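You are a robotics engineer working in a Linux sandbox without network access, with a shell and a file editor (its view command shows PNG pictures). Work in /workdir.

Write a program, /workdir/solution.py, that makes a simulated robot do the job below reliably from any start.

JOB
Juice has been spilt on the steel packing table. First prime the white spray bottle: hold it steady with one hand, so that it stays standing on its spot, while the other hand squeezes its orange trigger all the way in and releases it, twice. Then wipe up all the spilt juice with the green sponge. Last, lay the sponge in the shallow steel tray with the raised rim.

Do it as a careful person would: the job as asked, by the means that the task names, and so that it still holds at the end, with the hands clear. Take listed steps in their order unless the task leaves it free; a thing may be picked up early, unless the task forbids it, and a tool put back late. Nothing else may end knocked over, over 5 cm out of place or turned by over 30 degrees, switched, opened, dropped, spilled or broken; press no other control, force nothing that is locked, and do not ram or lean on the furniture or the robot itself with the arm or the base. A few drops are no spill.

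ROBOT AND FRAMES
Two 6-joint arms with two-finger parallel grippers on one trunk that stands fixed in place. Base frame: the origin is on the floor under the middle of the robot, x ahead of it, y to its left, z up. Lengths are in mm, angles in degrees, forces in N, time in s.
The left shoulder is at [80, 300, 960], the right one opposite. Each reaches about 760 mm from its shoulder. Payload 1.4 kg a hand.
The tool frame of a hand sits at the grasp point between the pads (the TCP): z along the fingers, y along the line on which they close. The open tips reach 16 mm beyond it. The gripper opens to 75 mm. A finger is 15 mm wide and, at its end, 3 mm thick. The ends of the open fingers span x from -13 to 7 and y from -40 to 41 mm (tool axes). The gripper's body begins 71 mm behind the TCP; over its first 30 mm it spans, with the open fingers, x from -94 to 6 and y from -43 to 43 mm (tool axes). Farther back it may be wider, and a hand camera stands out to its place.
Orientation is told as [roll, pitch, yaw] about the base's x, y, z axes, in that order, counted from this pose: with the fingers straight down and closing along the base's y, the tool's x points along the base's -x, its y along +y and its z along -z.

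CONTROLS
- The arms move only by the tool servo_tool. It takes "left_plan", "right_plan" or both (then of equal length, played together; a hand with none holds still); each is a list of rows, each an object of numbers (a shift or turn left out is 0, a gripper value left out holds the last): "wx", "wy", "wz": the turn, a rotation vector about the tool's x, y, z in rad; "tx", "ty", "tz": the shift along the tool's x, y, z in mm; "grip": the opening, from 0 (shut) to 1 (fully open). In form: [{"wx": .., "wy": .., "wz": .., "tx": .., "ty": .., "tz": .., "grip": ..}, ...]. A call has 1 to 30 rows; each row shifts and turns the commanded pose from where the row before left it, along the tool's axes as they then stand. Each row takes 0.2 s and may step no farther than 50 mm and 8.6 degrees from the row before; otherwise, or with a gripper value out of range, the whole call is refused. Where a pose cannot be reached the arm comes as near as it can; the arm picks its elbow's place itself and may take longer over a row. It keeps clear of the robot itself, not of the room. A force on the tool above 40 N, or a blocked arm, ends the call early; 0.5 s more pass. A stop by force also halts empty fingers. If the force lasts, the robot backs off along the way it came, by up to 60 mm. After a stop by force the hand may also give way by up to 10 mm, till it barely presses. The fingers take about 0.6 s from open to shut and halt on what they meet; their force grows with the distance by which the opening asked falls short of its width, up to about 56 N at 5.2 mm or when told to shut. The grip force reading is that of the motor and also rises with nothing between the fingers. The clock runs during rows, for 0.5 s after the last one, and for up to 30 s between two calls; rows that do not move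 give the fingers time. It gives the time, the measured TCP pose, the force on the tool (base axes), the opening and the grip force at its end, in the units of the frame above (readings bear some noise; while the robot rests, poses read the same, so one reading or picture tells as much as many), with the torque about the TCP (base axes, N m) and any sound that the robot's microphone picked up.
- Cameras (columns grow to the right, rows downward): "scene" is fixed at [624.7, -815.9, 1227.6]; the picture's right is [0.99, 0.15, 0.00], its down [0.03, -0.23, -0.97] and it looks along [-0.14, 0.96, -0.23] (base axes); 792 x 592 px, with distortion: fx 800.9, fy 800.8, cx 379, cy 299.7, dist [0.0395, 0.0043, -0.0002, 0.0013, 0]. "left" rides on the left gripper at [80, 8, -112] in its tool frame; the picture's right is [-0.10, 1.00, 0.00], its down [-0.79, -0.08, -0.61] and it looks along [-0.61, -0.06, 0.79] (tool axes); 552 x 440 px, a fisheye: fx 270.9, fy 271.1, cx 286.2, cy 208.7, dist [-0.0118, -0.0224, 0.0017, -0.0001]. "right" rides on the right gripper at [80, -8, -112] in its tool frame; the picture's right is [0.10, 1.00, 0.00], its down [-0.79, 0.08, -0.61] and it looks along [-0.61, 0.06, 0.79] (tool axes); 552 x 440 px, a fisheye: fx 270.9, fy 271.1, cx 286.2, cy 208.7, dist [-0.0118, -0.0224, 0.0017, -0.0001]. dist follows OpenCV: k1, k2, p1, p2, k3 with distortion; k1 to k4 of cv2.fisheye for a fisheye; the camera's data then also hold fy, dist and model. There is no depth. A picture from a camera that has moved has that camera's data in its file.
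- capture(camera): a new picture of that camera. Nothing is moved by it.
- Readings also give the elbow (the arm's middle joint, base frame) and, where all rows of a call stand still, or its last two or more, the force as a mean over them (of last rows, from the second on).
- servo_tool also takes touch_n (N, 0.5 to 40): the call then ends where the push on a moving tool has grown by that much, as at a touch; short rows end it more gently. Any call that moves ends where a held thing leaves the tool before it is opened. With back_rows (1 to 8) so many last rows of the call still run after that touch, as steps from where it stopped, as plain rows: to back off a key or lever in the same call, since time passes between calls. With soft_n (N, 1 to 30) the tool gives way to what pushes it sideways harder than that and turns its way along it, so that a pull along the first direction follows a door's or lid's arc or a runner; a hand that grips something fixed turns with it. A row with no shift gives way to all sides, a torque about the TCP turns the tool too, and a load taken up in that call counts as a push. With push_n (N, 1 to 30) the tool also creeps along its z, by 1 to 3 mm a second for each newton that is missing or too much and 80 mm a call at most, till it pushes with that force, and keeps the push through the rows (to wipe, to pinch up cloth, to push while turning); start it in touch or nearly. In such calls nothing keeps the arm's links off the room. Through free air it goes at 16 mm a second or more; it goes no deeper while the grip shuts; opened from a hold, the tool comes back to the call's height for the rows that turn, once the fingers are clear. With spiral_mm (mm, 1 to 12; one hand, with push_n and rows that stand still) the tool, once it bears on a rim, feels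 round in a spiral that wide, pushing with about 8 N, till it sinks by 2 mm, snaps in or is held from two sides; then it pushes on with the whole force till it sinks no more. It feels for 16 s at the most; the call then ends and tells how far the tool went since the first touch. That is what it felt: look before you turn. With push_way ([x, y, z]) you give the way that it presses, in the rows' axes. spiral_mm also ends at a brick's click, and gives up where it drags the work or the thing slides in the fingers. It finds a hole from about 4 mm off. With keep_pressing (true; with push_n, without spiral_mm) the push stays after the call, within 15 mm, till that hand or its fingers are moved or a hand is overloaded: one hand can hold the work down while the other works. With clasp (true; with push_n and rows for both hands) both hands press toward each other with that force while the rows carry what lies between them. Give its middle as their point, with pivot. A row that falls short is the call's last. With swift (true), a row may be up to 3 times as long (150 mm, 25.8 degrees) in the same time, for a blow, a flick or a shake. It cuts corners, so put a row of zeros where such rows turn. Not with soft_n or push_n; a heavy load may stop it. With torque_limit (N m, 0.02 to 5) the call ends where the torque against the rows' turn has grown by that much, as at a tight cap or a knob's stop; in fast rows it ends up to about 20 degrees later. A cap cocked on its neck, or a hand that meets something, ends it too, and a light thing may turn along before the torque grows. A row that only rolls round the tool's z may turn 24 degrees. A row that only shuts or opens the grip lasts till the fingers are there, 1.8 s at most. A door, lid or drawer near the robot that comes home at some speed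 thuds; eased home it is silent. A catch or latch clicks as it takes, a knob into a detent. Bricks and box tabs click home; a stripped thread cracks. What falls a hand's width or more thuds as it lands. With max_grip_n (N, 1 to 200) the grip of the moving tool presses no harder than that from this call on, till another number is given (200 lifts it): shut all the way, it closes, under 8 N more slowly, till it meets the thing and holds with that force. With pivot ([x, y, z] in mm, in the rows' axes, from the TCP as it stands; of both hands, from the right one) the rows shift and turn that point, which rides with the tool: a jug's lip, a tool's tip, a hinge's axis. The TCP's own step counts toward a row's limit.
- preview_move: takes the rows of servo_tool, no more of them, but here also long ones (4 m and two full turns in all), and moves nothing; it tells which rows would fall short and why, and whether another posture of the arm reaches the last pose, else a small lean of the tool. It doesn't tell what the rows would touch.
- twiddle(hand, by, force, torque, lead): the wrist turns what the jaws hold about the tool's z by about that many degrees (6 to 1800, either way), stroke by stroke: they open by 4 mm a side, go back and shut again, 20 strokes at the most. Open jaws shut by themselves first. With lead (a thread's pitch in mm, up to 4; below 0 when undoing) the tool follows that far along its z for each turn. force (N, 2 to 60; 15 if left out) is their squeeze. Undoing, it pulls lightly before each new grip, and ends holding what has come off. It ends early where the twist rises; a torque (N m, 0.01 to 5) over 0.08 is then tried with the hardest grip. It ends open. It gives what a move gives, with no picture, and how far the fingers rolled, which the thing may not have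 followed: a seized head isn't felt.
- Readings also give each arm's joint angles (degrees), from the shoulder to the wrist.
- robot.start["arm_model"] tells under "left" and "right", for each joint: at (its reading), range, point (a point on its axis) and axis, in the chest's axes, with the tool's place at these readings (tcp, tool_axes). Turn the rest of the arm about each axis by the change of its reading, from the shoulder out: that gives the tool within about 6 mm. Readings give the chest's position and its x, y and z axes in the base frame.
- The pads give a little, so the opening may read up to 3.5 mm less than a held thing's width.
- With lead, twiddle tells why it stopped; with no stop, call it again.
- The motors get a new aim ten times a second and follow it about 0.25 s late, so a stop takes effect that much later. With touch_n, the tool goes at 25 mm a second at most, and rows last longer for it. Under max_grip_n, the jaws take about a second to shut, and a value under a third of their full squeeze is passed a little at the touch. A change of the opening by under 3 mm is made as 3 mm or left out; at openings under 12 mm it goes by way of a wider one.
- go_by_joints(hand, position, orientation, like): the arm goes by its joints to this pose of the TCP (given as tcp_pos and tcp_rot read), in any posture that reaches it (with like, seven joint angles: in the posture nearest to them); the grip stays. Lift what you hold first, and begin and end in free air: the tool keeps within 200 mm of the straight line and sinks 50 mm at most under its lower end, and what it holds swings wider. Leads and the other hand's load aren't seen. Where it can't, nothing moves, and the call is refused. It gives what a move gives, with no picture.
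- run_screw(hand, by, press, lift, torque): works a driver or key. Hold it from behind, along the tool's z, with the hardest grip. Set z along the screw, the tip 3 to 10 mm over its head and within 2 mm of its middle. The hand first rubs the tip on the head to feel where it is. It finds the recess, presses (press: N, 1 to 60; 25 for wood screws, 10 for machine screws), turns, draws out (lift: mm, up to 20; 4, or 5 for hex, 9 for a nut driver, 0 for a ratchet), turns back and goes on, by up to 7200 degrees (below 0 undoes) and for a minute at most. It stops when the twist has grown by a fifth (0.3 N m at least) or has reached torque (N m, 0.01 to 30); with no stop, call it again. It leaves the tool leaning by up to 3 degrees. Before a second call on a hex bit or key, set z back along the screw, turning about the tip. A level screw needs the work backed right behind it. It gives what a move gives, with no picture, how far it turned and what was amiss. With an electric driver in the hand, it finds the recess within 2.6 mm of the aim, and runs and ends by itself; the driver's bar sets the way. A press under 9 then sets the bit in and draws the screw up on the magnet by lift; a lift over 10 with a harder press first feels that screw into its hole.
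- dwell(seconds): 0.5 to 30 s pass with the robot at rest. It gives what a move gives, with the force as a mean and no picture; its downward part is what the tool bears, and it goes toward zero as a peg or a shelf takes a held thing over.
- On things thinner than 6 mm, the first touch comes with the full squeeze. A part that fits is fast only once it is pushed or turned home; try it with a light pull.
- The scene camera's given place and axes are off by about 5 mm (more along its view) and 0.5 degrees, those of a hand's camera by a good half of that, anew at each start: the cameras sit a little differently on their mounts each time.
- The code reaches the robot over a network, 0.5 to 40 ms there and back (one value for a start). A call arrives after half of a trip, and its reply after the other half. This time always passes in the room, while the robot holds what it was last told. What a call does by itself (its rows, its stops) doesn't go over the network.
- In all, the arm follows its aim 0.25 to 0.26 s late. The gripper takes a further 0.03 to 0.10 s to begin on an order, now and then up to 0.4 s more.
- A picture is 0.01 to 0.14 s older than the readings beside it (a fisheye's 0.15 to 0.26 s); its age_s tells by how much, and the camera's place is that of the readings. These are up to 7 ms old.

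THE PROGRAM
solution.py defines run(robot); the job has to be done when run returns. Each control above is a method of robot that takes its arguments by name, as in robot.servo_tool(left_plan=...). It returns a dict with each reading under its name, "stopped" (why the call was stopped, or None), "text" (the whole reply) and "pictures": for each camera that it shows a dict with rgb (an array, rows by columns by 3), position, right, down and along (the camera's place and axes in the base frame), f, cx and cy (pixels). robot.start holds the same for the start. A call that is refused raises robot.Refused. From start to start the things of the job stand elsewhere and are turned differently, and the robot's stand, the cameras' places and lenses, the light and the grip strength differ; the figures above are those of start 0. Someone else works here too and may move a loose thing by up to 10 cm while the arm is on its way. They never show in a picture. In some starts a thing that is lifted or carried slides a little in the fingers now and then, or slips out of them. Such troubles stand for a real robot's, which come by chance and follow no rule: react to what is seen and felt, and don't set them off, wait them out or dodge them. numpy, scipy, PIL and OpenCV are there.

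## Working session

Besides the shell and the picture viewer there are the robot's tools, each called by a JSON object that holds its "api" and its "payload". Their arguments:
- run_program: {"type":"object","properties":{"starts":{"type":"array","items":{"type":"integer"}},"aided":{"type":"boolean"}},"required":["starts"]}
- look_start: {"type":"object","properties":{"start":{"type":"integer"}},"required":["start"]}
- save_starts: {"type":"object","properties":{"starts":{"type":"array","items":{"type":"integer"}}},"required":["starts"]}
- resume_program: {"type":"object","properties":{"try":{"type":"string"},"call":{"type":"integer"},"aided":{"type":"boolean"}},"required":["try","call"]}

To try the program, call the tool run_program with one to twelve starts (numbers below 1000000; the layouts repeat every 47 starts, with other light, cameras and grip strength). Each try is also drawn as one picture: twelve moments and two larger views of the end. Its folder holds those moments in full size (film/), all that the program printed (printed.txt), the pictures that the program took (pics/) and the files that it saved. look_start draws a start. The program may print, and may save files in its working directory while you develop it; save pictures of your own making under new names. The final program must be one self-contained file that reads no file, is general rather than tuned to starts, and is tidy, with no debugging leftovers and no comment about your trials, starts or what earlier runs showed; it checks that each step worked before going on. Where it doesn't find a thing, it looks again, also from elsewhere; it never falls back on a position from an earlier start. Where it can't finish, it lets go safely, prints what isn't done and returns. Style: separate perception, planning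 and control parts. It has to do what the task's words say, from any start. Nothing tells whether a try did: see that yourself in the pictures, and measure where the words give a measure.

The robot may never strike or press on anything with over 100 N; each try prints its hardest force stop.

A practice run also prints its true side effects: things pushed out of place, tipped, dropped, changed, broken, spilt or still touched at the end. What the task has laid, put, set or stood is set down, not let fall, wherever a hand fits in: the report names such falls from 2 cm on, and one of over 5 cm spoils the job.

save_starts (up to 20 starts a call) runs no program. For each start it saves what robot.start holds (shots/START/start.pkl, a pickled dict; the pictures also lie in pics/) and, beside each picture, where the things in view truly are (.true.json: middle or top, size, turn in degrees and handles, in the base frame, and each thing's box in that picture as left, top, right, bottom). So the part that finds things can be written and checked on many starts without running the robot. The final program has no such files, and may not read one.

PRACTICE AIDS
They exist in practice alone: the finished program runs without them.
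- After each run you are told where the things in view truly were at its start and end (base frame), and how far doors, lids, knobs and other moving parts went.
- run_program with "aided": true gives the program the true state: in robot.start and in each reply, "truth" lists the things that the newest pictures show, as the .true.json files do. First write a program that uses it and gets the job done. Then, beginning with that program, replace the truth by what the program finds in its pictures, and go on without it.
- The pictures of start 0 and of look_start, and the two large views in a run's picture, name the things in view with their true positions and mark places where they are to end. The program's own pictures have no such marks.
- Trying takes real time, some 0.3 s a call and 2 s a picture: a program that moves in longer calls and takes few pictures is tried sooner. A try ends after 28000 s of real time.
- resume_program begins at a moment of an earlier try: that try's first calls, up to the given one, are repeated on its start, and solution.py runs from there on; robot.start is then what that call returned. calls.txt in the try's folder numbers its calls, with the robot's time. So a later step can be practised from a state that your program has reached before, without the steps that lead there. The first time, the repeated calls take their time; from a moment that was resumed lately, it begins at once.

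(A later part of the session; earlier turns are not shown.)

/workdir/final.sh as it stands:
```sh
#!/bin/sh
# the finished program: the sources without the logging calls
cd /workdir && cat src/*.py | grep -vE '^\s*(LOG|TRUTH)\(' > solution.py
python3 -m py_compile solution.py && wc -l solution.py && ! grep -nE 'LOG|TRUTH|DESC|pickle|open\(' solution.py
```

```bash
cd /workdir && cat src/d_find.py
```

```text
# ----- finding the things anywhere on the table -----

def table_grid(step, height=0.0):
    """Points (rows along y, columns along x) that cover the part of the table within reach."""
    x, y = np.meshgrid(np.arange(*WORK_X, step), np.arange(*WORK_Y, step))
    return np.dstack([x, y, np.full(x.shape, TABLE_Z + height)])


def colour_at(view, colour, points):
    """How much of a colour the picture has at points in space; nan where it does not show them."""
    pixels = view.project(points)
    return np.where(view.shows(pixels), sample(view.colours[colour], pixels), np.nan)


def peaks(score, apart, least, count):
    """Row and column of the highest local maxima of a map."""
    found = np.argwhere((score == ndimage.maximum_filter(score, 2 * apart + 1)) & (score > least))
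    return [tuple(cell) for cell in found[np.argsort(-score[tuple(found.T)])[:count]]]


def rough_poses(view, parts, spot, yaws, shifts):
    """For each yaw, the shift from spot at which the outline best divides the colours: (merit, pose)."""
    colours = np.array([part.colour for part in parts])
    margin = 2.5 * np.linalg.norm(spot + shifts - view.eye, axis=1)[:, None, None] / view.focal[0]
    result = []
    for yaw in yaws:
        frame = upright(*spot, yaw)
        points, outward, owner = outline(parts, apply(inverse(frame), view.eye), 6.0)
        merit = 0
        for colour in np.unique(colours[owner]):
            own = colours[owner] == colour
            inner, outer = (colour_at(view, colour, apply(frame, points[own] + side * outward[own]) + shifts[:, None])
                            for side in (-margin, margin))
            merit += np.nan_to_num(np.clip((inner - outer) / 0.2, -0.3, 1), nan=0.3).sum(1) / math.sqrt(own.sum())
        result.append((merit.max(), shift(*shifts[merit.argmax()]) @ frame))
    return result


def refined(view, parts, rough, count, screens):
    """The fits that start from the best rough poses."""
    starts = [frame for _, frame in sorted(rough, key=lambda entry: -entry[0])[:count]]
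    return [fit(view, parts, frame, doubt_about(view, frame), screens=screens) for frame in starts]


def fit_near(view, parts, guess, screens):
    """The fit of a shape that is within a centimetre or so of the guess."""
    colours = np.array([part.colour for part in parts])
    points, outward, owner = outline(parts, apply(inverse(guess), view.eye), 4.0)
    points, outward = apply(guess, points), outward @ guess[:3, :3].T
    sight = points.mean(0) - view.eye
    margin = max(1.3, 1.5 * np.linalg.norm(sight) / view.focal[0])
    across, steps = unit(np.cross(sight, UP)), np.arange(-14, 15, 2)
    shifts = lattice(steps, steps, np.arange(-12, 13, 4)) @ unit([across, np.cross(across, sight), sight])
    inner, outer = (view.project((points + side * outward)[:, None] + shifts) for side in (-margin, margin))
    merit = np.where(view.shows(outer), np.minimum(contrast(view, colours[owner], inner, outer) / 0.2, 1), 0.4)
    start = shift(*shifts[np.argmax(merit.mean(0) - (shifts ** 2).sum(1) / 60 ** 2)]) @ guess
    doubt = doubt_about(view, start, (4, 4, 0, 0, 0, 5), (4, 0.25))
    first = np.clip(4 * view.focal[0] / np.linalg.norm(sight), 4, 9)
    return fit(view, parts, start, doubt, np.geomspace(first, 2, 7).round(), screens)


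def bottle_rating(sighting):
    return math.sqrt(sighting.share(WHITE_PARTS, 70) * sighting.share(ORANGE_PARTS, 18))


def search_bottle(view, screens):
    """Looks for the bearings of an orange collar on a white neck, then along them for the whole outline."""
    angles = np.radians(bearing(view.frame[:3, 2]) + np.arange(-70, 70, 0.25))
    sights = np.column_stack([np.cos(angles), np.sin(angles), 0 * angles])
    ranges = np.geomspace(110, 800, 70)
    foot = np.r_[view.eye[:2], TABLE_Z]
    grid, across = foot + ranges[:, None, None] * sights, np.cross(sights, UP)

    def orange(side, height):
        return np.nan_to_num(np.clip(colour_at(view, "orange", grid + side * across + height * UP), 0, 0.7))

    collar = np.max([orange(-7, height) + orange(7, height) for height in (211, 220, 229)], 0) / 2
    beside = np.minimum(orange(-26, 216), orange(26, 216))
    below = np.mean([orange(0, height) for height in (190, 160, 125)], 0)
    rough = []
    for index, in peaks(ndimage.gaussian_filter(collar - 0.5 * beside - below, 2.0).max(0), 12, 0.08, 5):
        shifts = lattice(ranges - 350, (-5, 0, 5), (-4, 4)) @ np.array([sights[index], across[index], UP])
        rough += rough_poses(view, BOTTLE, foot + 350 * sights[index], range(0, 360, 20), shifts)
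    return refined(view, BOTTLE, rough, 10, screens)


def search_by_colour(parts, height, yaws, span, view, screens):
    """Looks for a shape round the largest patches of its colour at that height above the table."""
    grid = table_grid(5.0, height)
    patch = ndimage.gaussian_filter((colour_at(view, parts[0].colour, grid) > 0.2).astype(float), 6.0)
    steps = np.arange(-span, span + 1, 6)
    rough = [entry for cell in peaks(patch, 16, 0.2, 2)
             for entry in rough_poses(view, parts, grid[cell] - height * UP, yaws, lattice(steps, steps, (0,)))]
    return refined(view, parts, rough, 3, screens)


def tilted_fits(view, parts, level, screens):
    """The fits of a shape that looks as if it lay at level, but is raised and tilted."""
    sight = level[:3, 3] - view.eye
    raised = shift(*sight / sight[2] * 0.6 * TRAY_SIZE[2]) @ level
    starts = raised @ pose(turn(0.25 * np.array([(1, 0, 0), (-1, 0, 0), (0, 1, 0), (0, -1, 0)])))
    return [fit(view, parts, start, doubt_about(view, start, (20, 20, 4, 10, 10, 15)), screens=screens)
            for start in starts]


def slide_in_hand(view, tool, grasp, screens):
    """How far the bottle has slid down in a hand at tool, in whose pinch it may also swing;
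    0 if the picture does not tell."""
    least, result = 0.65, 0.0
    for swing, slide in lattice(np.radians([0, -4, 4, -8, 8]), (0, 12, 24, 36)):
        start = shift(z=-slide) @ tool @ pose(turn((0, swing, 0))) @ inverse(grasp)
        doubt = doubt_about(view, start, (10, 10, 6, 3, 3, 5))
        sighting = fit(view, BOTTLE, start, doubt, (12, 8, 5, 3, 2, 2), screens)
        if sighting.share(least=50) > least:
            least, result = sighting.share(least=50), apply(tool @ inverse(grasp) - sighting.frame, 150 * UP)[2]
        if least > 0.8:
            break
    return result


Shape = namedtuple("Shape", "parts search rating")
SHAPES = {
    "bottle": Shape(BOTTLE, search_bottle, bottle_rating),
    "sponge": Shape(SPONGE, partial(search_by_colour, SPONGE, 20, range(0, 180, 15), 12),
                    lambda sighting: sighting.share(least=50) ** 2),
    "sealer": Shape(SEALER, partial(search_by_colour, SEALER, 40, range(0, 360, 90), 150),
                    lambda sighting: 1.1 * sighting.share(least=120)),
}


def tray_support(view, frame):
    """How well the picture's edges run all round the rim and the foot of the wall of a tray at frame,
    and not over its smooth floor."""
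    outward = TRAY_RIM_OUTWARD @ frame[:3, :3].T

    def edges(first, last, depth):
        points = apply(frame, TRAY_RIM) - depth * UP + np.arange(first, last + 1, 2)[:, None, None, None] * outward
        across, along = (colour_at(view, "light", points + 1.5 * way) - colour_at(view, "light", points - 1.5 * way)
                         for way in (outward, np.cross(outward, UP)))
        agreement = (across ** 2 - along ** 2) / (across ** 2 + along ** 2 + 0.025 ** 2)
        return np.nan_to_num(agreement, nan=0.05).mean((0, 2))

    wall = (2 * edges(-9, 7, 0) + edges(-20, -10, 16)) / 3
    return np.sqrt(np.maximum(wall, 0)).mean() ** 2 - 0.5 * edges(-48, -34, 19)[1::2].mean()


def tray_guesses(view):
    """The poses of the tray at which its rim lies best along the picture's edges."""
    step = 2.0
    grid = table_grid(step, TRAY_SIZE[2])
    along_y, along_x = np.nan_to_num(np.gradient(colour_at(view, "light", grid)))
    grain = (along_x + 1j * along_y) ** 2
    grain /= np.abs(grain) + 0.012 ** 2
    guesses = []
    for yaw in range(0, 180, 4):
        spin = np.exp(1j * math.radians(yaw))
        points, outward = (line.reshape(-1, 3) @ (spin, 1j * spin, 0) for line in (TRAY_RIM, TRAY_RIM_OUTWARD))
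        pattern = np.zeros((141, 141), complex)
        for out in range(-8, 7, 2):
            cells = (points + out * outward) / step + (70.5 + 70.5j)
            np.add.at(pattern, (cells.imag.astype(int), cells.real.astype(int)), outward ** 2 / 8 / len(points))
        match = sum(cv2.filter2D(np.float32(half(grain)), -1, np.float32(half(pattern))) for half in (np.real, np.imag))
        guesses += [upright(*grid[cell][:2], TABLE_Z, yaw) for cell in peaks(match, 5, 0.1, 4)]
    return guesses


def climb(merit, frame):
    """The upright pose near frame where merit is highest."""
    steps = np.vstack([np.zeros(3), np.eye(3), -np.eye(3)])
    for x, y, yaw in (size * steps.T for size in (4, 4, 4, 2, 2, 1)):
        frame = max(frame @ upright(x, y, 0, yaw / 2), key=merit)
    return frame


def search_tray(views):
    """The likeliest pose of the tray and its support; the picture that shows it best counts the most."""
    def merit(frame):
        return np.linalg.norm([max(tray_support(view, frame), 0) for view in views])

    guesses = [frame for view in views for frame in sorted(tray_guesses(view), key=partial(tray_support, view))[-3:]]
    frame = max((climb(merit, guess) for guess in guesses), key=merit, default=pose())
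    return frame, max(tray_support(view, frame) for view in views)


def search_spill(view):
    """The points of the largest orange patch that has bare steel all round it."""
    grid = table_grid(2.0)
    orange, light = colour_at(view, "orange", grid), colour_at(view, "light", grid)
    patches = ndimage.label(orange > 0.28)[0]
    sizes = np.bincount(patches.ravel())[1:]
    for label in np.argsort(-sizes)[:(sizes > 100).sum()] + 1:
        patch = patches == label
        away = ndimage.distance_transform_edt(~patch)
        ring = (away > 3) & (away < 8)
        steel = (np.abs(orange[ring]) < 0.22) & (np.abs(light[ring] - np.median(light[patch]) + 0.25) < 0.45)
        if steel.mean() > 0.85 and 0.33 < np.median(orange[patch]) < 0.7:
            return grid[patch]
    return np.zeros((0, 3))


def juice_near(view, spill, screens):
    """The points on or near the spill where the picture shows juice, and which of the spill's it shows.
    Drops and smears are told by being yellower than the steel round them."""
    covered = view.hidden.copy()
    for part, frame in screens:
        cv2.fillConvexPoly(covered, cv2.convexHull(view.project(apply(frame, part.corners)).astype(np.int32)), 1)
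    covered = cv2.dilate(covered, np.ones((11, 11), np.uint8))
    grid = table_grid(2.0)
    shown, shown_spill = (sample(covered, view.project(points), cv2.INTER_NEAREST, 1) == 0 for points in (grid, spill))
    orange, yellow = (sample(view.colours[colour], view.project(grid)) for colour in ("orange", "yellow"))
    rise = ndimage.gaussian_filter(yellow, 0.7) - ndimage.median_filter(yellow, 17)
    points = grid[shown & ((orange > 0.33) | (rise > 0.036))]
    return points[cKDTree(spill).query(points)[0] < 12], shown_spill


# ----- keeping track of the arms and the things -----

class Estimate:
    """A Kalman filter over what the motors' readings miss (joint offsets, and a slip of the hand that
    changes with posture) and over the places of the things (x, y, yaw)."""

    OFFSETS = {"left": slice(0, 6), "right": slice(6, 12)}
    SLIP = {"left": slice(12, 18), "right": slice(18, 24)}
    PLACE = {"bottle": slice(24, 27), "sponge": slice(27, 30), "sealer": slice(30, 33), "tray": slice(33, 36)}
    SLIP_SPREAD = np.repeat([3.5, math.radians(0.4)], 3)

    def __init__(self):
        self.state, self.covariance = np.zeros(36), np.eye(36)
        self.known, self.last_look, self.leans = set(), {}, {}
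        for hand in HANDS:
            rest = solve(hand, pose(FINGERS_DOWN, (310, SIDE[hand] * TURRET_Y, 900)))[0]
            drift = slope(lambda offsets: forward(hand, rest + offsets)[0][:3, 3], np.zeros(6))
            information = np.diag(np.radians([1.5, 8, 2, 8, 6, 3]) ** -2.0) + drift.T @ drift / 4.0 ** 2
            self.state[self.OFFSETS[hand]] = np.radians([0, 0.5, 0.5, 0, 0, 0])
            self.covariance[self.OFFSETS[hand], self.OFFSETS[hand]] = np.linalg.inv(information)
            self.covariance[self.SLIP[hand], self.SLIP[hand]] = np.diag(self.SLIP_SPREAD ** 2)

    def offsets(self, hand):
        return self.state[self.OFFSETS[hand]]

    def tool(self, hand, joints, state=None):
        """The true pose of a hand whose motors read joints."""
        state = self.state if state is None else state
        return nudged(forward(hand, joints + state[self.OFFSETS[hand]])[0], state[self.SLIP[hand]])

    def reading(self, hand, tool):
        """The joints that the motors read when the hand truly is at tool."""
        return solve(hand, nudged(tool, -self.state[self.SLIP[hand]]))[0] - self.offsets(hand)

    def place(self, name, state=None):
        x, y, yaw = (self.state if state is None else state)[self.PLACE[name]]
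        return upright(x, y, TABLE_Z, yaw) @ self.leans.get(name, np.eye(4))

    def move(self, name, frame, spread):
        """Takes a thing to have been moved to frame, give or take spread (mm and degrees)."""
        own = self.PLACE[name]
        self.state[own] = *frame[:2, 3], bearing(frame[:3, 0])
        self.covariance[own, own] += np.square(spread) * np.eye(3)
        self.leans.pop(name, None)

    def put(self, name, frame, tilted=False):
        """Forgets where a thing was, and takes it to be near frame: flat on the table, unless tilted."""
        self.covariance[self.PLACE[name], :] = self.covariance[:, self.PLACE[name]] = 0
        self.move(name, frame, (50.0, 50.0, 30.0))
        self.known.add(name)
        if tilted:
            self.leans[name] = inverse(self.place(name)) @ frame

    def update(self, misfit, noise, gate=math.inf):
        """Takes in that misfit(state) is zero, unless that is more than gate deviations from what is known."""
        value, rate = misfit(self.state), slope(misfit, self.state)
        weight = np.linalg.inv(rate @ self.covariance @ rate.T + noise)
        if value @ weight @ value > gate ** 2:
            return False
        gain = self.covariance @ rate.T @ weight
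        self.state -= gain @ value
        self.covariance -= gain @ rate @ self.covariance
        self.covariance = (self.covariance + self.covariance.T) / 2
        return True

    def orient(self, hand, joints, view):
        """Takes in the straight edges of a new picture."""
        slip = self.SLIP[hand]
        kept = math.exp(-np.linalg.norm(joints - self.last_look.get(hand, joints)))
        self.state[slip] *= kept
        self.covariance[slip, :] *= kept
        self.covariance[:, slip] *= kept
        self.covariance[slip, slip] += np.diag((1.02 - kept ** 2) * self.SLIP_SPREAD ** 2)
        self.last_look[hand] = joints
        rate = slope(lambda state: difference(view.camera(state), view.frame)[3:], self.state)
        doubt = np.degrees(np.sqrt(np.diag(rate @ self.covariance @ rate.T)))
        vector, information = square_up(view, np.clip(1.5 * doubt, 0.7, 4.0))
        noise = np.linalg.inv(information + np.eye(3)) + math.radians(0.15) ** 2 * np.eye(3)
        self.update(lambda state: difference(view.camera(state), view.frame)[3:] - vector, noise, 6.0)
        view.frame = view.camera()

    def observe(self, name, view, sighting):
        """Takes in a sighting of a thing; tells whether the thing stood where it was thought to."""
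        seen = inverse(view.frame) @ sighting.frame
        if name == "sponge" and gap(self.place(name), sighting.frame)[1] > 90:
            seen = seen @ upright(0, 0, 0, 180)
        sight = np.r_[0.01 * (sighting.frame[:3, 3] - view.eye), 0, 0, 0]
        noise = 4 * sighting.covariance + np.outer(sight, sight) + np.diag([0.3, 0.3, 0.3, 0.003, 0.003, 0.01]) ** 2

        def misfit(state):
            return difference(self.place(name, state), view.camera(state) @ seen)

        stayed = name in self.known and self.update(misfit, noise, 5.0)
        if not stayed:
            self.put(name, view.frame @ seen)
            self.update(misfit, noise)
        view.frame = view.camera()
        return stayed


class Eyes:
    """Takes pictures with the hands' cameras and feeds what they show to the estimate."""

    FAIR, GOOD = 0.48, 0.58

    def __init__(self, arms):
        self.arms, self.estimate = arms, arms.estimate
        self.mounts = {hand: [] for hand in HANDS}
        self.spill = np.zeros((0, 3))

    def look(self, hand):
        arms, joints = self.arms, self.arms.joints(hand)
        picture = arms.robot.capture(camera=hand)["pictures"][hand]
        if len(self.mounts[hand]) < 3 and arms.opening(hand) > FULL_OPENING - 1:
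            self.mounts[hand].append(camera_mount(picture, arms.read_pose(hand)))
        view = View(picture)
        given = (inverse(arms.read_pose(hand)) @ view.frame, 0.4)
        mount = max(self.mounts[hand] + [given], key=lambda entry: entry[1])[0]
        view.camera = lambda state=None: self.estimate.tool(hand, joints, state) @ mount
        view.frame = view.camera()
        for arm in HANDS:
            centres, radii = arms.balls(arm)
            view.hide(centres, radii + (3 if arm == hand else 8))
        self.estimate.orient(hand, joints, view)
        return view

    def screens(self, name):
        """The parts, with their poses, of all that may hide a thing."""
        return [(part, self.estimate.place(other)) for other in sorted(self.estimate.known - {name})
                for part in (TRAY if other == "tray" else SHAPES[other].parts)]

    def table(self):
        """The hull of the spill and of all that stands on the table, which reaches at least that far."""
        feet = [apply(frame, part.corners) for part, frame in self.screens("spill") if part.corners[:, 2].min() < 5]
        return ConvexHull(np.vstack(feet + [self.spill])[:, :2])

    def juice(self, views):
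        """The points where the pictures show juice, and those of the spill that they do not show."""
        wet, shown = zip(*(juice_near(view, self.spill, self.screens("spill")) for view in views))
        LOG("inspect", [len(j) for j in wet], [round(s.mean(), 2) for s in shown], (~np.any(shown, 0)).sum())
        return np.vstack(wet), self.spill[~np.any(shown, 0)]

    def track(self, name, view):
        """Looks for a thing where it is thought to be; tells whether it is there."""
        shape, guess = SHAPES[name], self.estimate.place(name)
        sighting = fit_near(view, shape.parts, guess, self.screens(name))
        LOG("track", name, round(sighting.share(least=50), 2), sighting.shown.sum(), difference(sighting.frame, guess) * [1, 1, 1, 57, 57, 57])
        return sighting.share(least=50) > self.FAIR and self.estimate.observe(name, view, sighting)

    def refresh(self, name, views):
        """Looks for a thing where it is thought to be, else anywhere; tells whether it was seen."""
        stayed = [self.track(name, view) for view in views if name in self.estimate.known]
        return any(stayed) or self.find(name, views)

    def find(self, name, views):
        """Looks for a thing anywhere in the pictures; tells whether it was found."""
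        for view in views:
            view.frame = view.camera()
        special = {"tray": self.find_tray, "spill": self.find_spill, "sponge": self.find_sponge}
        return special[name](views) if name in special else self.find_shape(name, views)

    def find_tray(self, views):
        frame, support = search_tray(views)
        LOG("tray", support, frame[:2, 3], bearing(frame[:3, 0]))
        if support > 0.3:
            self.estimate.put("tray", frame)
        return support > 0.3

    def tray_seems_moved(self, view):
        """Tells whether a picture shows the tray clearly better elsewhere than where it was."""
        expected, support = self.estimate.place("tray"), partial(tray_support, view)
        frame, best = search_tray([view])
        LOG("tray check", best, support(climb(support, expected)), gap(expected, frame)[0])
        return best > max(support(climb(support, expected)) + 0.07, 0.24) and gap(expected, frame)[0] > 15

    def find_sponge(self, views):
        """Looks for the sponge lying flat, else lying tilted, as it would on the tray's rim."""
        if self.find_shape("sponge", views):
            return True
        shape, screens = SHAPES["sponge"], self.screens("sponge")
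        fits = [sighting for view in views for level in shape.search(view, screens)
                for sighting in tilted_fits(view, SPONGE, level.frame, screens) if shape.rating(sighting) > self.GOOD]
        LOG("tilted", [round(shape.rating(f), 2) for f in fits])
        if fits:
            self.estimate.put("sponge", max(fits, key=shape.rating).frame, tilted=True)
        return bool(fits)

    def find_spill(self, views):
        for points in sorted(map(search_spill, views), key=len, reverse=True):
            if len(points) and all(np.mean(colour_at(view, "orange", points) < 0.2) < 0.4 for view in views):
                self.spill = points
                LOG("spill", len(points), points.min(0), points.max(0))
                return True
        return False

    def find_shape(self, name, views):
        shape, screens = SHAPES[name], self.screens(name)
        choices = []
        for view in views:
            for found in sorted(shape.search(view, screens), key=shape.rating)[-4:]:
                doubts = [9 * found.covariance + doubt_about(other, found.frame, (2, 2, 0, 0, 0, 3)) for other in views]
                sightings = [found if other is view else fit(other, shape.parts, found.frame, doubt, screens=screens)
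                             for other, doubt in zip(views, doubts)]
                choices.append(sorted(zip(map(shape.rating, sightings), views, sightings), key=lambda entry: -entry[0]))
        best = max(choices, key=lambda choice: sum(entry[0] for entry in choice), default=[])
        good = [entry for entry in best if entry[0] > self.GOOD]
        LOG("find", name, [round(entry[0], 2) for entry in best])
        for _, view, sighting in good:
            self.estimate.observe(name, view, sighting)
        return bool(good)
```

```bash
cd /workdir && ls runs/029_start344 runs/029_start335; cat dev/clean.py; sed -n 1,40p src/a_geometry.py
```

```text
runs/029_start335:
calls.txt
film.png
log.txt
moves.pkl
printed.txt
solution.py
views.pkl

runs/029_start344:
calls.txt
film.png
log.txt
moves.pkl
printed.txt
solution.py
views.pkl
from lib import *
ims=[]
for run in sorted(sum([glob.glob('/workdir/runs/'+a+'*') for a in sys.argv[1:]],[])):
    V=views(run);sp=V[-1].d['spill'];c=sp.mean(0)
    x,y=np.meshgrid(np.arange(80,-80,-.8),np.arange(80,-80,-.8),indexing='ij');g=np.dstack([x+c[0],y+c[1],0*x+900])
    for v in (V[1],V[-2],V[-1]):
        im=sample(v.rgb,v.project(g),cv2.INTER_CUBIC).astype(float);m=np.median(im.reshape(-1,3),0)
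        im=np.uint8(np.clip((im/m-1)*220+128,0,255));cv2.putText(im,run.split('start')[1]+v.hand[0],(3,14),0,.5,(255,0,0),1);ims.append(im)
save(tile(ims,9))
"""Primes the spray bottle, wipes up the spilt juice with the sponge and lays the sponge in the tray.

Geometry, shapes: poses, the arms' kinematics and models of the things and of the hand.
Perception:       fits those models to the hand cameras' pictures; a filter follows the things' places
                  and the errors of the arms' readings.
Planning:         chooses hands, grasps, wiping strokes and clear ways.
Control:          takes the soft arms to true poses.
The job:          the steps in their order, each checked and tried again after a setback.
"""
import math
from collections import namedtuple
from contextlib import suppress
from functools import lru_cache, partial

import cv2
import numpy as np
from scipy import ndimage
from scipy.sparse import csr_matrix
from scipy.sparse.csgraph import dijkstra
from scipy.spatial import ConvexHull, cKDTree
from scipy.spatial.distance import cdist
from scipy.spatial.transform import Rotation

# =============================================================================
# GEOMETRY: poses and the arms' kinematics (mm; poses are 4 x 4 matrices)
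# =============================================================================

UP = np.array([0.0, 0.0, 1.0])
HANDS = ("left", "right")
SIDE = {"left": 1.0, "right": -1.0}
OTHER = {"left": "right", "right": "left"}
FINGERS_DOWN = np.diag([-1.0, 1.0, -1.0])
FULL_OPENING, FINGER_TIP = 75.0, 16.0

TURRET_X, TURRET_Y, SHOULDER_Z, SHOULDER_OUT = 60.0, 300.0, 960.0, 20.0
UPPER_ARM, FOREARM, WRIST_LINK = 264.0, math.hypot(245.0, 60.0), 74.0
FOREARM_CRANK = math.atan2(60.0, 245.0)
WRIST_IN_TOOL = np.array([-44.0, 0.0, -166.5])
JOINT_LOW = np.radians([-148.0, -88.0, 2.0, -88.0, 2.0, -118.0])
JOINT_HIGH = np.radians([173.0, 118.0, 175.0, 88.0, 178.0, 118.0])
```

```bash
cd /workdir && export OMP_NUM_THREADS=1 OPENBLAS_NUM_THREADS=1 && python3 dev/clean.py 029 && cat runs/029_start344/log.txt | cut -c1-200 | head -220
```

```text
Traceback (most recent call last):
  File "/workdir/dev/clean.py", line 4, in <module>
    V=views(run);sp=V[-1].d['spill'];c=sp.mean(0)
  File "/workdir/dev/lib.py", line 39, in views
    L=pickle.load(open(run+'/log.pkl','rb'));out=[]
                  ~~~~^^^^^^^^^^^^^^^^^^^^^
FileNotFoundError: [Errno 2] No such file or directory: '/workdir/runs/029_start335/log.pkl'
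```

View /tmp/v.png

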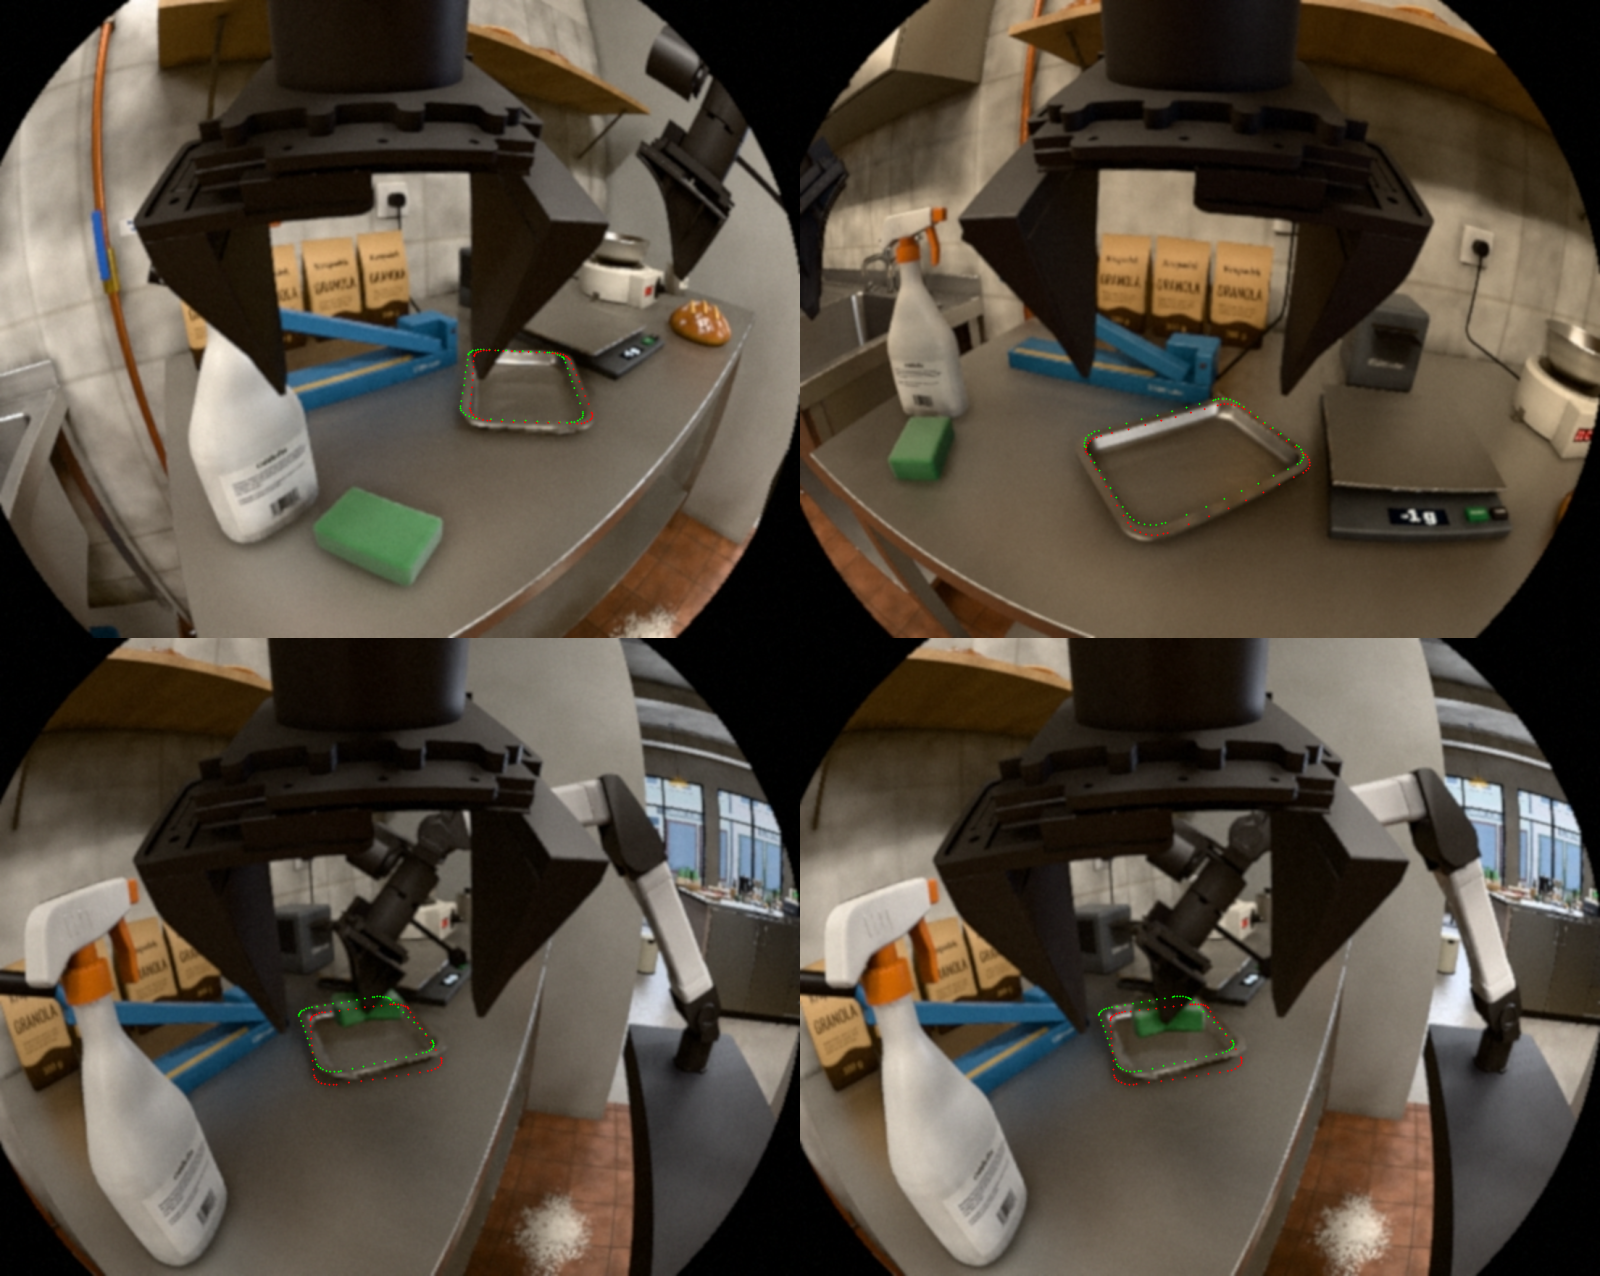

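```bash
cd /workdir && cat dev/lib.py dev/logger.py; ls -la runs/029_start335
```

```text
import sys,glob as _g
for _f in sorted(_g.glob('/workdir/src/[a-z]_*.py')): exec(compile(open(_f).read(),_f,'exec'))
from util import load,pics,snum,save,tile,allstarts,pickle,glob,rect,grid
np.set_printoptions(precision=1,suppress=True,linewidth=200)
def rd(r,h): return pose(Rotation.from_euler('xyz',r[h+'_tcp_rot'],degrees=True).as_matrix()@FINGERS_DOWN,r[h+'_tcp_pos'])
def rq(r,h): return np.radians(np.delete(r[h+'_joint angles'],2))
def mkview(c,p,r):
    v=View(p)
    for h in HANDS:
        C,R=arm_balls(h,rq(r,h),r[h+'_width']);v.hide(C,R+(4 if h==c else 18))
    return v
def truth(s):
    d,T=load(s%47);b=T['spray bottle'];c=T['sponge']['centre'];t=T['shallow steel tray'];a=T['third spray bottle trigger']['axis']
    return dict(bottle=upright(*b['centre'][:2],900,bearing(a)-90)@shift(x=-2.2),sponge=upright(c[0],c[1],900,20),tray=upright(*t['centre'][:2],900,t['yaw']),sealer=upright(c[0]+283,c[1]-107,900,90))
def draw(v,items,sc=3,pad=25,box=None):
    im=cv2.resize(v.rgb,None,fx=sc,fy=sc,interpolation=cv2.INTER_CUBIC);A=[]
    for parts,F in items:
        P,_,o=outline(parts,apply(inverse(F),v.eye),max(1.2,2*np.linalg.norm(apply(F,parts[-1].corners[0])-v.eye)/v.focal[0]));px=v.project(apply(F,P));px=px[v.shows(px)];A.append(px)
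        for x,y in px: cv2.circle(im,(int(round((x+.5)*sc-.5)),int(round((y+.5)*sc-.5))),1,(0,255,255) if parts[0].colour not in('blue','green') else (255,0,255),-1)
    A=np.vstack(A)
    if len(A) and pad is not None:
        lo=np.maximum(A.min(0)-pad,0).astype(int)*sc;hi=(A.max(0)+pad).astype(int)*sc;im=im[lo[1]:hi[1],lo[0]:hi[0]]
    return im[::-1,::-1]
def err(F,G): return np.r_[F[:3,3]-G[:3,3],np.degrees(turn_vector(F[:3,:3]@G[:3,:3].T))]
def jac(h,q):
    T=forward(h,q)[0];return np.array([err(forward(h,q+1e-4*e)[0],T) for e in np.eye(6)]).T/np.degrees(1e-4)
def calview(c,p,r):
    v=mkview(c,p,r);w,I=square_up(v,np.eye(3),4. if c!='scene' else .6)
    if c=='scene': v.frame=pose(turn(w)@v.frame[:3,:3],v.eye);v.doubt=(6,.2);return v
    q=rq(r,c);T=forward(c,q)[0];M=inverse(T)@v.frame;dq=np.zeros(6)
    for i in range(3):
        e=np.degrees(turn_vector(turn(w)@T[:3,:3]@forward(c,q+dq)[0][:3,:3].T));dq[3:]+=np.radians(np.linalg.solve(jac(c,q+dq)[3:,3:],e))
    v.tool=forward(c,q+dq)[0];v.frame=v.tool@M;v.doubt=(6,.3);v.dq=dq;return v
def fitsz(im,w,h):
    s=min(w/im.shape[1],h/im.shape[0]);return cv2.resize(im,None,fx=s,fy=s,interpolation=cv2.INTER_AREA)
def LOG(*a): print(*a)
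def views(run):
    run=run if '/' in run else glob.glob('/workdir/runs/'+run+'*')[0]
    L=pickle.load(open(run+'/log.pkl','rb'));out=[]
    for d in pickle.load(open(run+'/views.pkl','rb')):
        v=View(L[d['call']][2]['pictures'][d['hand']]);v.frame=d['frame'];v.hidden=np.unpackbits(d['hidden'])[:v.hidden.size].reshape(v.hidden.shape);v.d=d;v.call=d['call'];v.hand=d['hand'];v.places=d['places'];v.run=run;out.append(v)
    return out

import pickle as _pickle, time as _time
class _Log:
    def __init__(s, robot):
        s._r = robot; s.start = robot.start; s.Refused = robot.Refused; s.log = [("start", {}, robot.start)]
    def __getattr__(s, name):
        f = getattr(s._r, name)
        def g(**kw):
            r = f(**kw); s.log.append((name, kw, r)); return r
        return g
    def dump(s):
        _pickle.dump([(a, b, dict(c)) for a, b, c in s.log], open("log.pkl", "wb"))
        _pickle.dump([(a, b, {k: v for k, v in dict(c).items() if k != "pictures"}) for a, b, c in s.log], open("moves.pkl", "wb"))
_inner_run = run
def run(robot):
    global _LOG
    _LOG = r = _Log(robot)
    try: _inner_run(r)
    finally:
        r.dump(); print("cpu", round(_time.process_time(), 1), "calls", len(r.log))
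_LINES=[]
def LOG(*a):
    np.set_printoptions(precision=1,suppress=True,linewidth=200,legacy='1.25')
    open("log.txt","a").write("%d %.0fs "%(len(_LOG.log)-1,[r for _,_,r in _LOG.log if "time_s" in r][-1]["time_s"])+" ".join(str(round(x,2)) if isinstance(x,float) else str(x) for x in a)+"\n")
_VIEWS=[]
_look0=Eyes.look
def _look(s,hand):
    v=_look0(s,hand);e=s.estimate
    _VIEWS.append(dict(call=len(_LOG.log)-1,hand=hand,frame=v.frame.copy(),hidden=np.packbits(v.hidden),places={n:e.place(n) for n in e.known},tools={h:s.arms.tool(h) for h in HANDS},state=e.state.copy(),spill=s.spill))
    _pickle.dump(_VIEWS,open("views.pkl","wb"))
    return v
Eyes.look=_look
def DESC(T): z=T[:3,2];return 'az%d dip%d r%d z%d'%(round(bearing(z)),round(-np.degrees(np.arcsin(z[2]))),round(np.degrees(abs(np.arcsin(T[2,1])))),T[2,3])
def TRUTH(tag,hand):
    if "truth" not in _LOG.start: return
    T={t['name']:t for t in _LOG.capture(camera=hand)["truth"]};o=[]
    b=T.get('spray bottle');t=T.get('third spray bottle trigger');g=T.get('sponge')
    if 'sponge' in tag:
        if g:o+=[np.array(g['centre']),g.get('top_z')]
    else:
        if b:o+=[np.array(b['centre']),'yaw',b.get('yaw'),'tilt',b.get('tilt'),'foot',b['foot_top_z'][0]]
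        if t:o+=['trig',t['now']]
    LOG("TRUTH",tag,*o)
total 3920
drwxr-xr-x   2 agent agent    4096 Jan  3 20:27 .
drwxr-xr-x 137 agent agent    4096 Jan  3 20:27 ..
-rw-r--r--   1 agent agent    5165 Jan  1  1970 calls.txt
-rw-r--r--   1 agent agent 1408455 Jan  1  1970 film.png
-rw-r--r--   1 agent agent    6512 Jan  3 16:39 log.txt
-rw-r--r--   1 agent agent  395438 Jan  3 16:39 moves.pkl
-rw-r--r--   1 agent agent     145 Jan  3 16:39 printed.txt
-rw-r--r--   1 agent agent  105697 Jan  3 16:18 solution.py
-rw-r--r--   1 agent agent 2072073 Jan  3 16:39 views.pkl
```

```bash
cd /workdir && cat runs/029_start344/log.txt | cut -c1-220 | grep -v "^.*track sealer" | head -190 | tail -130; cat src/f_control.py
```

```text
70 107s slide 2.01 17.0 [-16.2, -2.1, -11.3]
73 110s slide 2.39 16.22 [-4.8, -0.4, -10.2]
75 111s slide 2.38 18.0 [10.6, 0.7, -6.9]
77 112s slide 1.23 20.99 [9.3, 0.4, -7.8]
80 118s slide 2.16 22.49 [-7.6, -1.6, -9.2]
85 122s slide 2.29 23.24 [-8.9, -1.8, -10.3]
88 125s slide 1.96 21.4 [10.4, 1.6, -8.0]
90 126s slide 2.63 20.94 [15.5, 2.5, -7.1]
92 128s slide 2.5 20.73 [7.7, 1.0, -7.5]
94 130s slide 2.36 21.83 [7.5, 0.2, -7.0]
96 131s slide 2.5 18.33 [8.1, 1.0, -6.9]
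104 148s find bottle [0.89, 0.75]
104 148s plan 2.47 left az-180 dip12 r0 z256 | az-90 dip-16 r0 z202
107 157s track bottle 0.79 220 [ 6.3  0.2 -1.7  0.  -0.  -0.2]
109 159s track bottle 0.83 211 [ 3.  -0.1 -1.7 -0.  -0.1  0.7]
111 160s track bottle 0.73 216 [-0.1  1.2 -2.   0.1 -0.1  0.8]
113 162s track bottle 0.73 241 [-2.4  2.6 -2.1  0.1 -0.1 -0.8]
119 168s track bottle 0.79 265 [-1.5 -0.6 -1.2  0.2 -0.3 -0.3]
125 173s track bottle 0.78 262 [ 0.3 -1.1 -0.4  0.  -0.1 -0.3]
129 176s track bottle 0.83 252 [ 1.4 -0.9 -0.   0.1 -0.2  0.5]
132 179s track bottle 0.82 251 [ 0.7  0.3 -0.8  0.1 -0.2  0.2]
134 182s hold 24.8 24.1 16.8
135 182s track bottle 0.81 192 [ 1.9  0.2 -0.1  0.  -0.1 -0.1]
137 189s track bottle 0.76 178 [ 2.8  2.8 13.4 -0.2 -0.   1.4]
137 189s squeeze az-90 dip-16 r0 z202
139 190s track bottle 0.76 187 [ 0.8  1.   2.3 -0.1  0.1  0.2]
141 192s track bottle 0.75 190 [ 1.   0.6  3.9 -0.   0.  -1.2]
144 195s track bottle 0.84 199 [ 1.3  1.8  3.7 -0.1  0.1 -0.5]
149 199s track bottle 0.78 199 [ 2.   0.7  1.9 -0.1  0.1 -0.1]
152 202s track bottle 0.89 178 [1.9 1.1 3.  0.  0.1 1. ]
158 208s squeezed 64.4 52.5 39.1
162 212s track bottle 0.87 175 [ 0.8 -0.8  1.4  0.1  0.1  0.5]
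165 215s servo stop right stopped in row 1 (right hand): the held thing left the tool; the commanded pose is now the measured one []
167 218s squeezed 64.4 52.5 43.0
171 221s track bottle 0.81 178 [-0.3 -0.5  1.   0.1  0.1 -0.1]
181 241s find bottle [0.89, 0.78]
181 241s astray 158.53 62.75
181 241s carry left az-180 dip-16 r0 z252 [158.2  50.8  54.5]
184 251s track bottle 0.67 209 [ 4.   0.5  4.3  0.  -0.  -0.3]
186 253s track bottle 0.61 209 [-2.8  1.4 -2.  -0.  -0.   0.9]
188 254s track bottle 0.85 193 [-7.2  1.5 -1.4  0.1 -0.   0.2]
190 256s track bottle 0.63 224 [-4.3  0.9 -1.4  0.   0.  -0.7]
194 260s track bottle 0.74 236 [-3.9 -0.4 -2.2 -0.1  0.2  1.2]
201 266s track bottle 0.79 223 [-1.9  0.4 -2.8 -0.1  0.1 -0.1]
203 268s track bottle 0.72 223 [-0.8  0.4 -1.1  0.  -0.1 -0.5]
206 270s track bottle 0.74 216 [-0.2  0.2 -2.  -0.   0.  -0.5]
209 274s hold 24.8 23.8 43.4
210 274s track bottle 0.77 168 [-0.2 -0.6  0.3  0.  -0.1  0.7]
220 285s slide 1.39 19.45 [0.1, -0.2, -10.9]
223 288s slide 1.63 22.44 [-6.3, -0.9, -8.3]
225 289s slide 2.52 24.36 [-8.4, -2.8, -8.2]
227 290s slide 0.96 23.11 [-3.8, -1.0, -8.4]
229 292s slide 1.2 21.45 [-6.8, -1.7, -9.9]
231 294s slide 0.93 23.4 [-2.2, -1.7, -8.7]
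236 299s slide 9.51 18.46 [-1.5, 0.2, -10.7]
236 299s SETBACK leaving the bottle on its spot the bottle has slid in the fingers
244 317s find bottle [0.84, 0.77]
246 324s find bottle [0.73]
246 324s astray 113.76 48.61
246 324s carry left az175 dip-20 r0 z252 [113.5 -50.5  48.4]
249 331s track bottle 0.74 240 [-1.   1.4 -1.3  0.  -0.   0.5]
251 333s track bottle 0.79 195 [-5.2  3.  -1.9  0.1 -0.   0.3]
253 335s track bottle 0.76 225 [-5.8  3.5 -3.6 -0.1  0.   1.7]
256 338s track bottle 0.78 221 [-3.1 -1.  -2.1 -0.1  0.1  0.6]
264 345s track bottle 0.79 217 [ 0.5 -0.9 -0.1 -0.1  0.1  0.8]
267 348s track bottle 0.74 216 [-0.2 -1.7 -0.5 -0.2  0.2  0.6]
270 350s track bottle 0.69 212 [-1.  -1.7 -1.3 -0.3  0.2  0. ]
272 353s hold 24.8 23.8 42.5
273 353s track bottle 0.75 165 [ 1.1 -3.1  3.1 -0.1  0.1 -3.4]
284 365s slide 1.08 16.14 [2.3, 0.1, -10.0]
287 369s slide 0.34 14.02 [6.8, 0.9, -6.1]
292 375s slide 0.47 17.98 [8.7, 0.0, -7.1]
297 381s slide 1.22 14.0 [-1.5, 0.6, -10.0]
303 386s slide 5.04 16.27 [8.8, 0.2, -7.5]
309 392s slide 5.07 14.68 [11.0, 1.1, -6.5]
313 396s slide 4.6 12.93 [-9.2, -0.3, -9.7]
316 402s slide 1.83 12.7 [3.9, -0.9, -8.5]
318 405s slide 1.56 19.15 [-6.1, 0.7, -9.2]
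320 408s slide 3.76 19.4 [-10.1, 1.9, -10.2]
328 418s slide 0.0 14.44 [14.7, -3.6, -6.4]
336 437s find bottle [0.79, 0.78]
338 445s find bottle [0.65]
338 445s astray 13.7 1.95
342 453s find sponge [1.0, 1.0]
342 453s tray 0.40607175 [ 604. -200.] 85.5
342 453s track bottle 0.76 43 [-0.4 -0.8 -2.  -0.  -0.   0.3]
342 453s track bottle 0.24 12 [-3.   4.2  0.1  0.   0.  -0.7]
342 453s inspect [1568, 1454] [1.0, 1.0] 0
342 453s sponge grasp right [  0.7   0.   -0.7 -13.    0.   22.8]
345 467s track sponge 0.99 164 [ 8.5  4.1  2.8 -0.   0.1 -0.2]
352 473s track sponge 0.99 156 [ 3.6  2.  -0.7  0.   0.1 -0.2]
360 480s track sponge 0.82 114 [ 7.5 -0.4  0.6 -0.1 -0.1 -1. ]
363 484s sponge held 34.2 6.8
369 494s pressed -1.77 [-0.4, -0.6, 3.8] 36
371 506s wiped [ 4.   7.3 -1.3] [7.8, 5.8, 2.0] 7.3
385 527s find sponge [0.98, 0.97]
385 527s tray 0.43947533 [ 605.2 -200. ] 85.5
385 527s track bottle 0.88 51 [-0.3 -0.4 -1.9 -0.  -0.   0.7]
385 527s track bottle 0.32 16 [-3.2  4.7  0.2  0.   0.  -0.8]
385 527s inspect [0, 0] [1.0, 1.0] 0
387 527s find sponge [0.98, 0.94]
387 527s tray 0.44179732 [ 606.3 -199.2] 85.0
387 527s track bottle 0.9 51 [ 0.  -0.2 -1.5 -0.  -0.   0.6]
387 527s track bottle 0.32 16 [-3.1  4.9  0.4  0.  -0.  -0.4]
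387 527s sponge grasp right [ 0.7  0.  -0.7 -3.   0.  22.8]
390 542s track sponge 0.99 168 [ 8.1  4.3  0.4 -0.  -0.   0.1]
395 547s track sponge 0.89 157 [ 3.1  1.5 -0.7 -0.  -0.1  0. ]
402 554s track sponge 0.99 115 [ 3.   1.1  1.  -0.1  0.   0.1]
406 558s sponge held 33.6 7.8
412 570s tray check 0.33504012 0.33651495 6.92
421 584s find sponge [0.41, 0.23]
421 584s tilted []
421 584s tray 0.42869294 [ 606.7 -197.5] 81.0
425 591s find sponge [0.96, 0.65]
425 591s track bottle 0.77 143 [-6.7 -2.1  2.6 -0.1  0.  -0.4]
425 591s track bottle 0.66 43 [-1.1  0.7 -0.7 -0.   0.  -0.3]
429 596s find sponge [0.53, 0.41]
429 596s tilted []
429 596s tray 0.42671415 [ 610.  -198.3] 82.0
433 604s find sponge [0.96, 0.61]
433 604s track bottle 0.75 145 [-4.  -1.5  2.  -0.1  0.  -0.4]
433 604s track bottle 0.6 38 [-1.1  0.3  0.5 -0.   0.  -1. ]
433 604s inspect [0, 0] [1.0, 0.95] 0
433 604s inspect [0, 0] [1.0, 0.95] 0
437 610s find sponge [0.52, 0.31]
437 610s tilted []
437 610s tray 0.42336246 [ 609.2 -196.6] 80.5
441 617s find sponge [0.93, 0.59]
441 617s track bottle 0.77 145 [-4.8 -1.5  2.5 -0.1  0.  -0.2]
441 617s track bottle 0.68 41 [ 0.5 -1.9 -0.   0.   0.  -5.3]


# =============================================================================
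# CONTROL
# =============================================================================

class Arms:
    """Moves the hands to true poses, going by the readings and the estimate of their errors."""

    # How far each joint's aim has to lead before the joint overcomes its friction.
    SLACK = np.radians([0.15, 0.7, 0.45, 0.35, 0.2, 0.15])
    # The elbow is never aimed quite straight, from where it might fold the wrong way.
    LEAST_ELBOW = FOREARM_CRANK + math.radians(11)

    def __init__(self, robot):
        self.robot, self.readings, self.estimate = robot, dict(robot.start), Estimate()
        self.aim, self.lead = {}, {}
        for hand in HANDS:
            self.start_over(hand)

    def start_over(self, hand):
        """At the start and after a stop, the motors aim at the pose that they read."""
        self.aim[hand], self.lead[hand] = solve(hand, self.read_pose(hand))[0], np.zeros(6)

    def joints(self, hand):
        return np.radians(np.delete(self.readings[hand + "_joint angles"], 2))

    def read_pose(self, hand):
        rotation = Rotation.from_euler("xyz", self.readings[hand + "_tcp_rot"], degrees=True).as_matrix()
        return pose(rotation @ FINGERS_DOWN, self.readings[hand + "_tcp_pos"])

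    def tool(self, hand):
        return self.estimate.tool(hand, self.joints(hand))

    def opening(self, hand):
        return self.readings[hand + "_width"]

    def grip_force(self, hand):
        return self.readings[hand + "_finger_force"]

    def holds(self, hand):
        return self.grip_force(hand) > 2.5 and self.opening(hand) > 12

    def balls(self, hand):
        joints = self.joints(hand) + self.estimate.offsets(hand)
        centres, radii = arm_balls(hand, joints, self.opening(hand))
        return apply(self.tool(hand) @ inverse(forward(hand, joints)[0]), centres), radii

    def strain(self, hand):
        """How far the aim has run ahead of joints that are laden or blocked."""
        return self.aim[hand] - self.lead[hand] - self.joints(hand)

    def servo(self, hand, path, openings=None, **options):
        """Steps through rows of joint readings, taking up the slack; tells whether it got to the last."""
        joints, lead, slack = self.joints(hand), self.lead[hand], self.SLACK.copy()
        slack[1] *= np.linalg.norm(self.tool(hand)[:2, 3] - (TURRET_X, SIDE[hand] * TURRET_Y)) / 650
        aims, strain = [self.aim[hand]], self.strain(hand)
        for before, after in zip([joints, *path], path):
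            lead = np.clip(lead + 3 * (after - before), -slack, slack)
            ahead = after + lead + strain
            ahead += max(self.LEAST_ELBOW - ahead[2], 0) * np.array([0, -0.49, 1, -0.51, 0, 0])
            aims.append(np.clip(ahead, JOINT_LOW, JOINT_HIGH))
        poses = forward(hand, aims)[0]
        rows = [dict(zip(("tx", "ty", "tz", "wx", "wy", "wz"), difference(inverse(before) @ after, pose()).tolist()))
                for before, after in zip(poses, poses[1:])]
        for row, opening in zip(rows, [] if openings is None else openings):
            row["grip"] = float(np.clip(opening / FULL_OPENING, 0, 1))
        for first in range(0, len(rows), 30):
            reply = self.robot.servo_tool(**{hand + "_plan": rows[first:first + 30]}, **options)
            self.readings.update(reply)
            if reply["stopped"] or "out of reach" in reply["text"]:
                LOG("servo stop", hand, reply["stopped"], [l for l in reply["text"].split("\n") if "reach" in l])
                self.start_over(hand)
                return False
        self.aim[hand], self.lead[hand] = aims[-1], lead
        return True

    def follow(self, hand, tools, step=24.0):
        """Moves along true poses by step mm a row at most, and comes to rest; tells whether nothing stopped it."""
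        corners = np.array([self.joints(hand)] + [self.estimate.reading(hand, tool) for tool in tools])
        poses = forward(hand, corners)[0]
        rows = np.r_[0, np.cumsum([np.max(np.divide(gap(*pair), (step, step / 5))) + 1e-6
                                   for pair in zip(poses, poses[1:])])]
        marks = np.interp(np.linspace(0, rows[-1], math.ceil(rows[-1]) + 1)[1:-1], rows, range(len(rows)))
        path = [solve(hand, between(poses[int(mark)], poses[int(mark) + 1], mark % 1))[0] for mark in marks]
        return self.servo(hand, path + [corners[-1]] * 2)

    def by_wrist(self, hand, point):
        """The pose nearest to a point that the wrist, which sticks the least, gets to alone."""
        here = self.tool(hand)
        joints = solve(hand, here)[0]
        rate = slope(lambda q: forward(hand, q)[0][:3, 3], joints)[:, 3:5]
        change = np.r_[0, 0, 0, np.linalg.lstsq(rate, point - here[:3, 3], rcond=None)[0], 0]
        return forward(hand, joints + change)[0] @ inverse(forward(hand, joints)[0]) @ here

    def settle(self, hand, tool, leeway=6.0):
        """Moves straight to a true pose and makes up for what the soft joints fall short, an empty
        hand's last millimetres by the wrist. Tells whether it got there, within leeway or, laden, 14 mm."""
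        laden, moved, made_up = self.holds(hand), True, 0.0
        for tolerance in np.linspace(1, 2, 8):
            here = self.tool(hand)
            error = (inverse(here) @ tool)[:3, 3]
            depth, aside = abs(error[2]), math.hypot(*error[:2])
            if max(depth / 2.2, aside / (3 if laden else 10), gap(here, tool)[1] / 3.5) > tolerance:
                target = tool
            elif aside > tolerance and not laden:
                target = self.by_wrist(hand, tool[:3, 3])
            else:
                break
            moved = self.follow(hand, [target], 10)
            made_up += gap(self.tool(hand), tool)[0]
            if not moved or made_up > 50:
                break
        arrived = moved and gap(self.tool(hand), tool)[0] < (14 if laden else leeway)
        if not arrived and not laden:
            self.relax(hand)
        return arrived

    def relax(self, hand, down=0.0):
        """Takes the strain off an arm, and lowers its hand by down."""
        self.follow(hand, [shift(z=-down) @ self.estimate.tool(hand, self.joints(hand) - self.strain(hand))], 6)

    def grip(self, hand, opening, force=200):
        self.servo(hand, [self.joints(hand)] * 2, [opening] * 2, max_grip_n=force)
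        return self.opening(hand)

    def open_to(self, hand, opening):
        if abs(self.opening(hand) - opening) > 3:
            self.grip(hand, opening)
```

```bash
cd /workdir && cp -r src old/src_v6 && ./final.sh && python3 - <<'E'
import importlib.util,time
t=time.time();s=importlib.util.spec_from_file_location('s','solution.py');m=importlib.util.module_from_spec(s);s.loader.exec_module(m);print('import',round(time.time()-t,1))
print(max(len(l) for l in open('solution.py')))
E
```

```text
2027 solution.py
import 0.3
121
```

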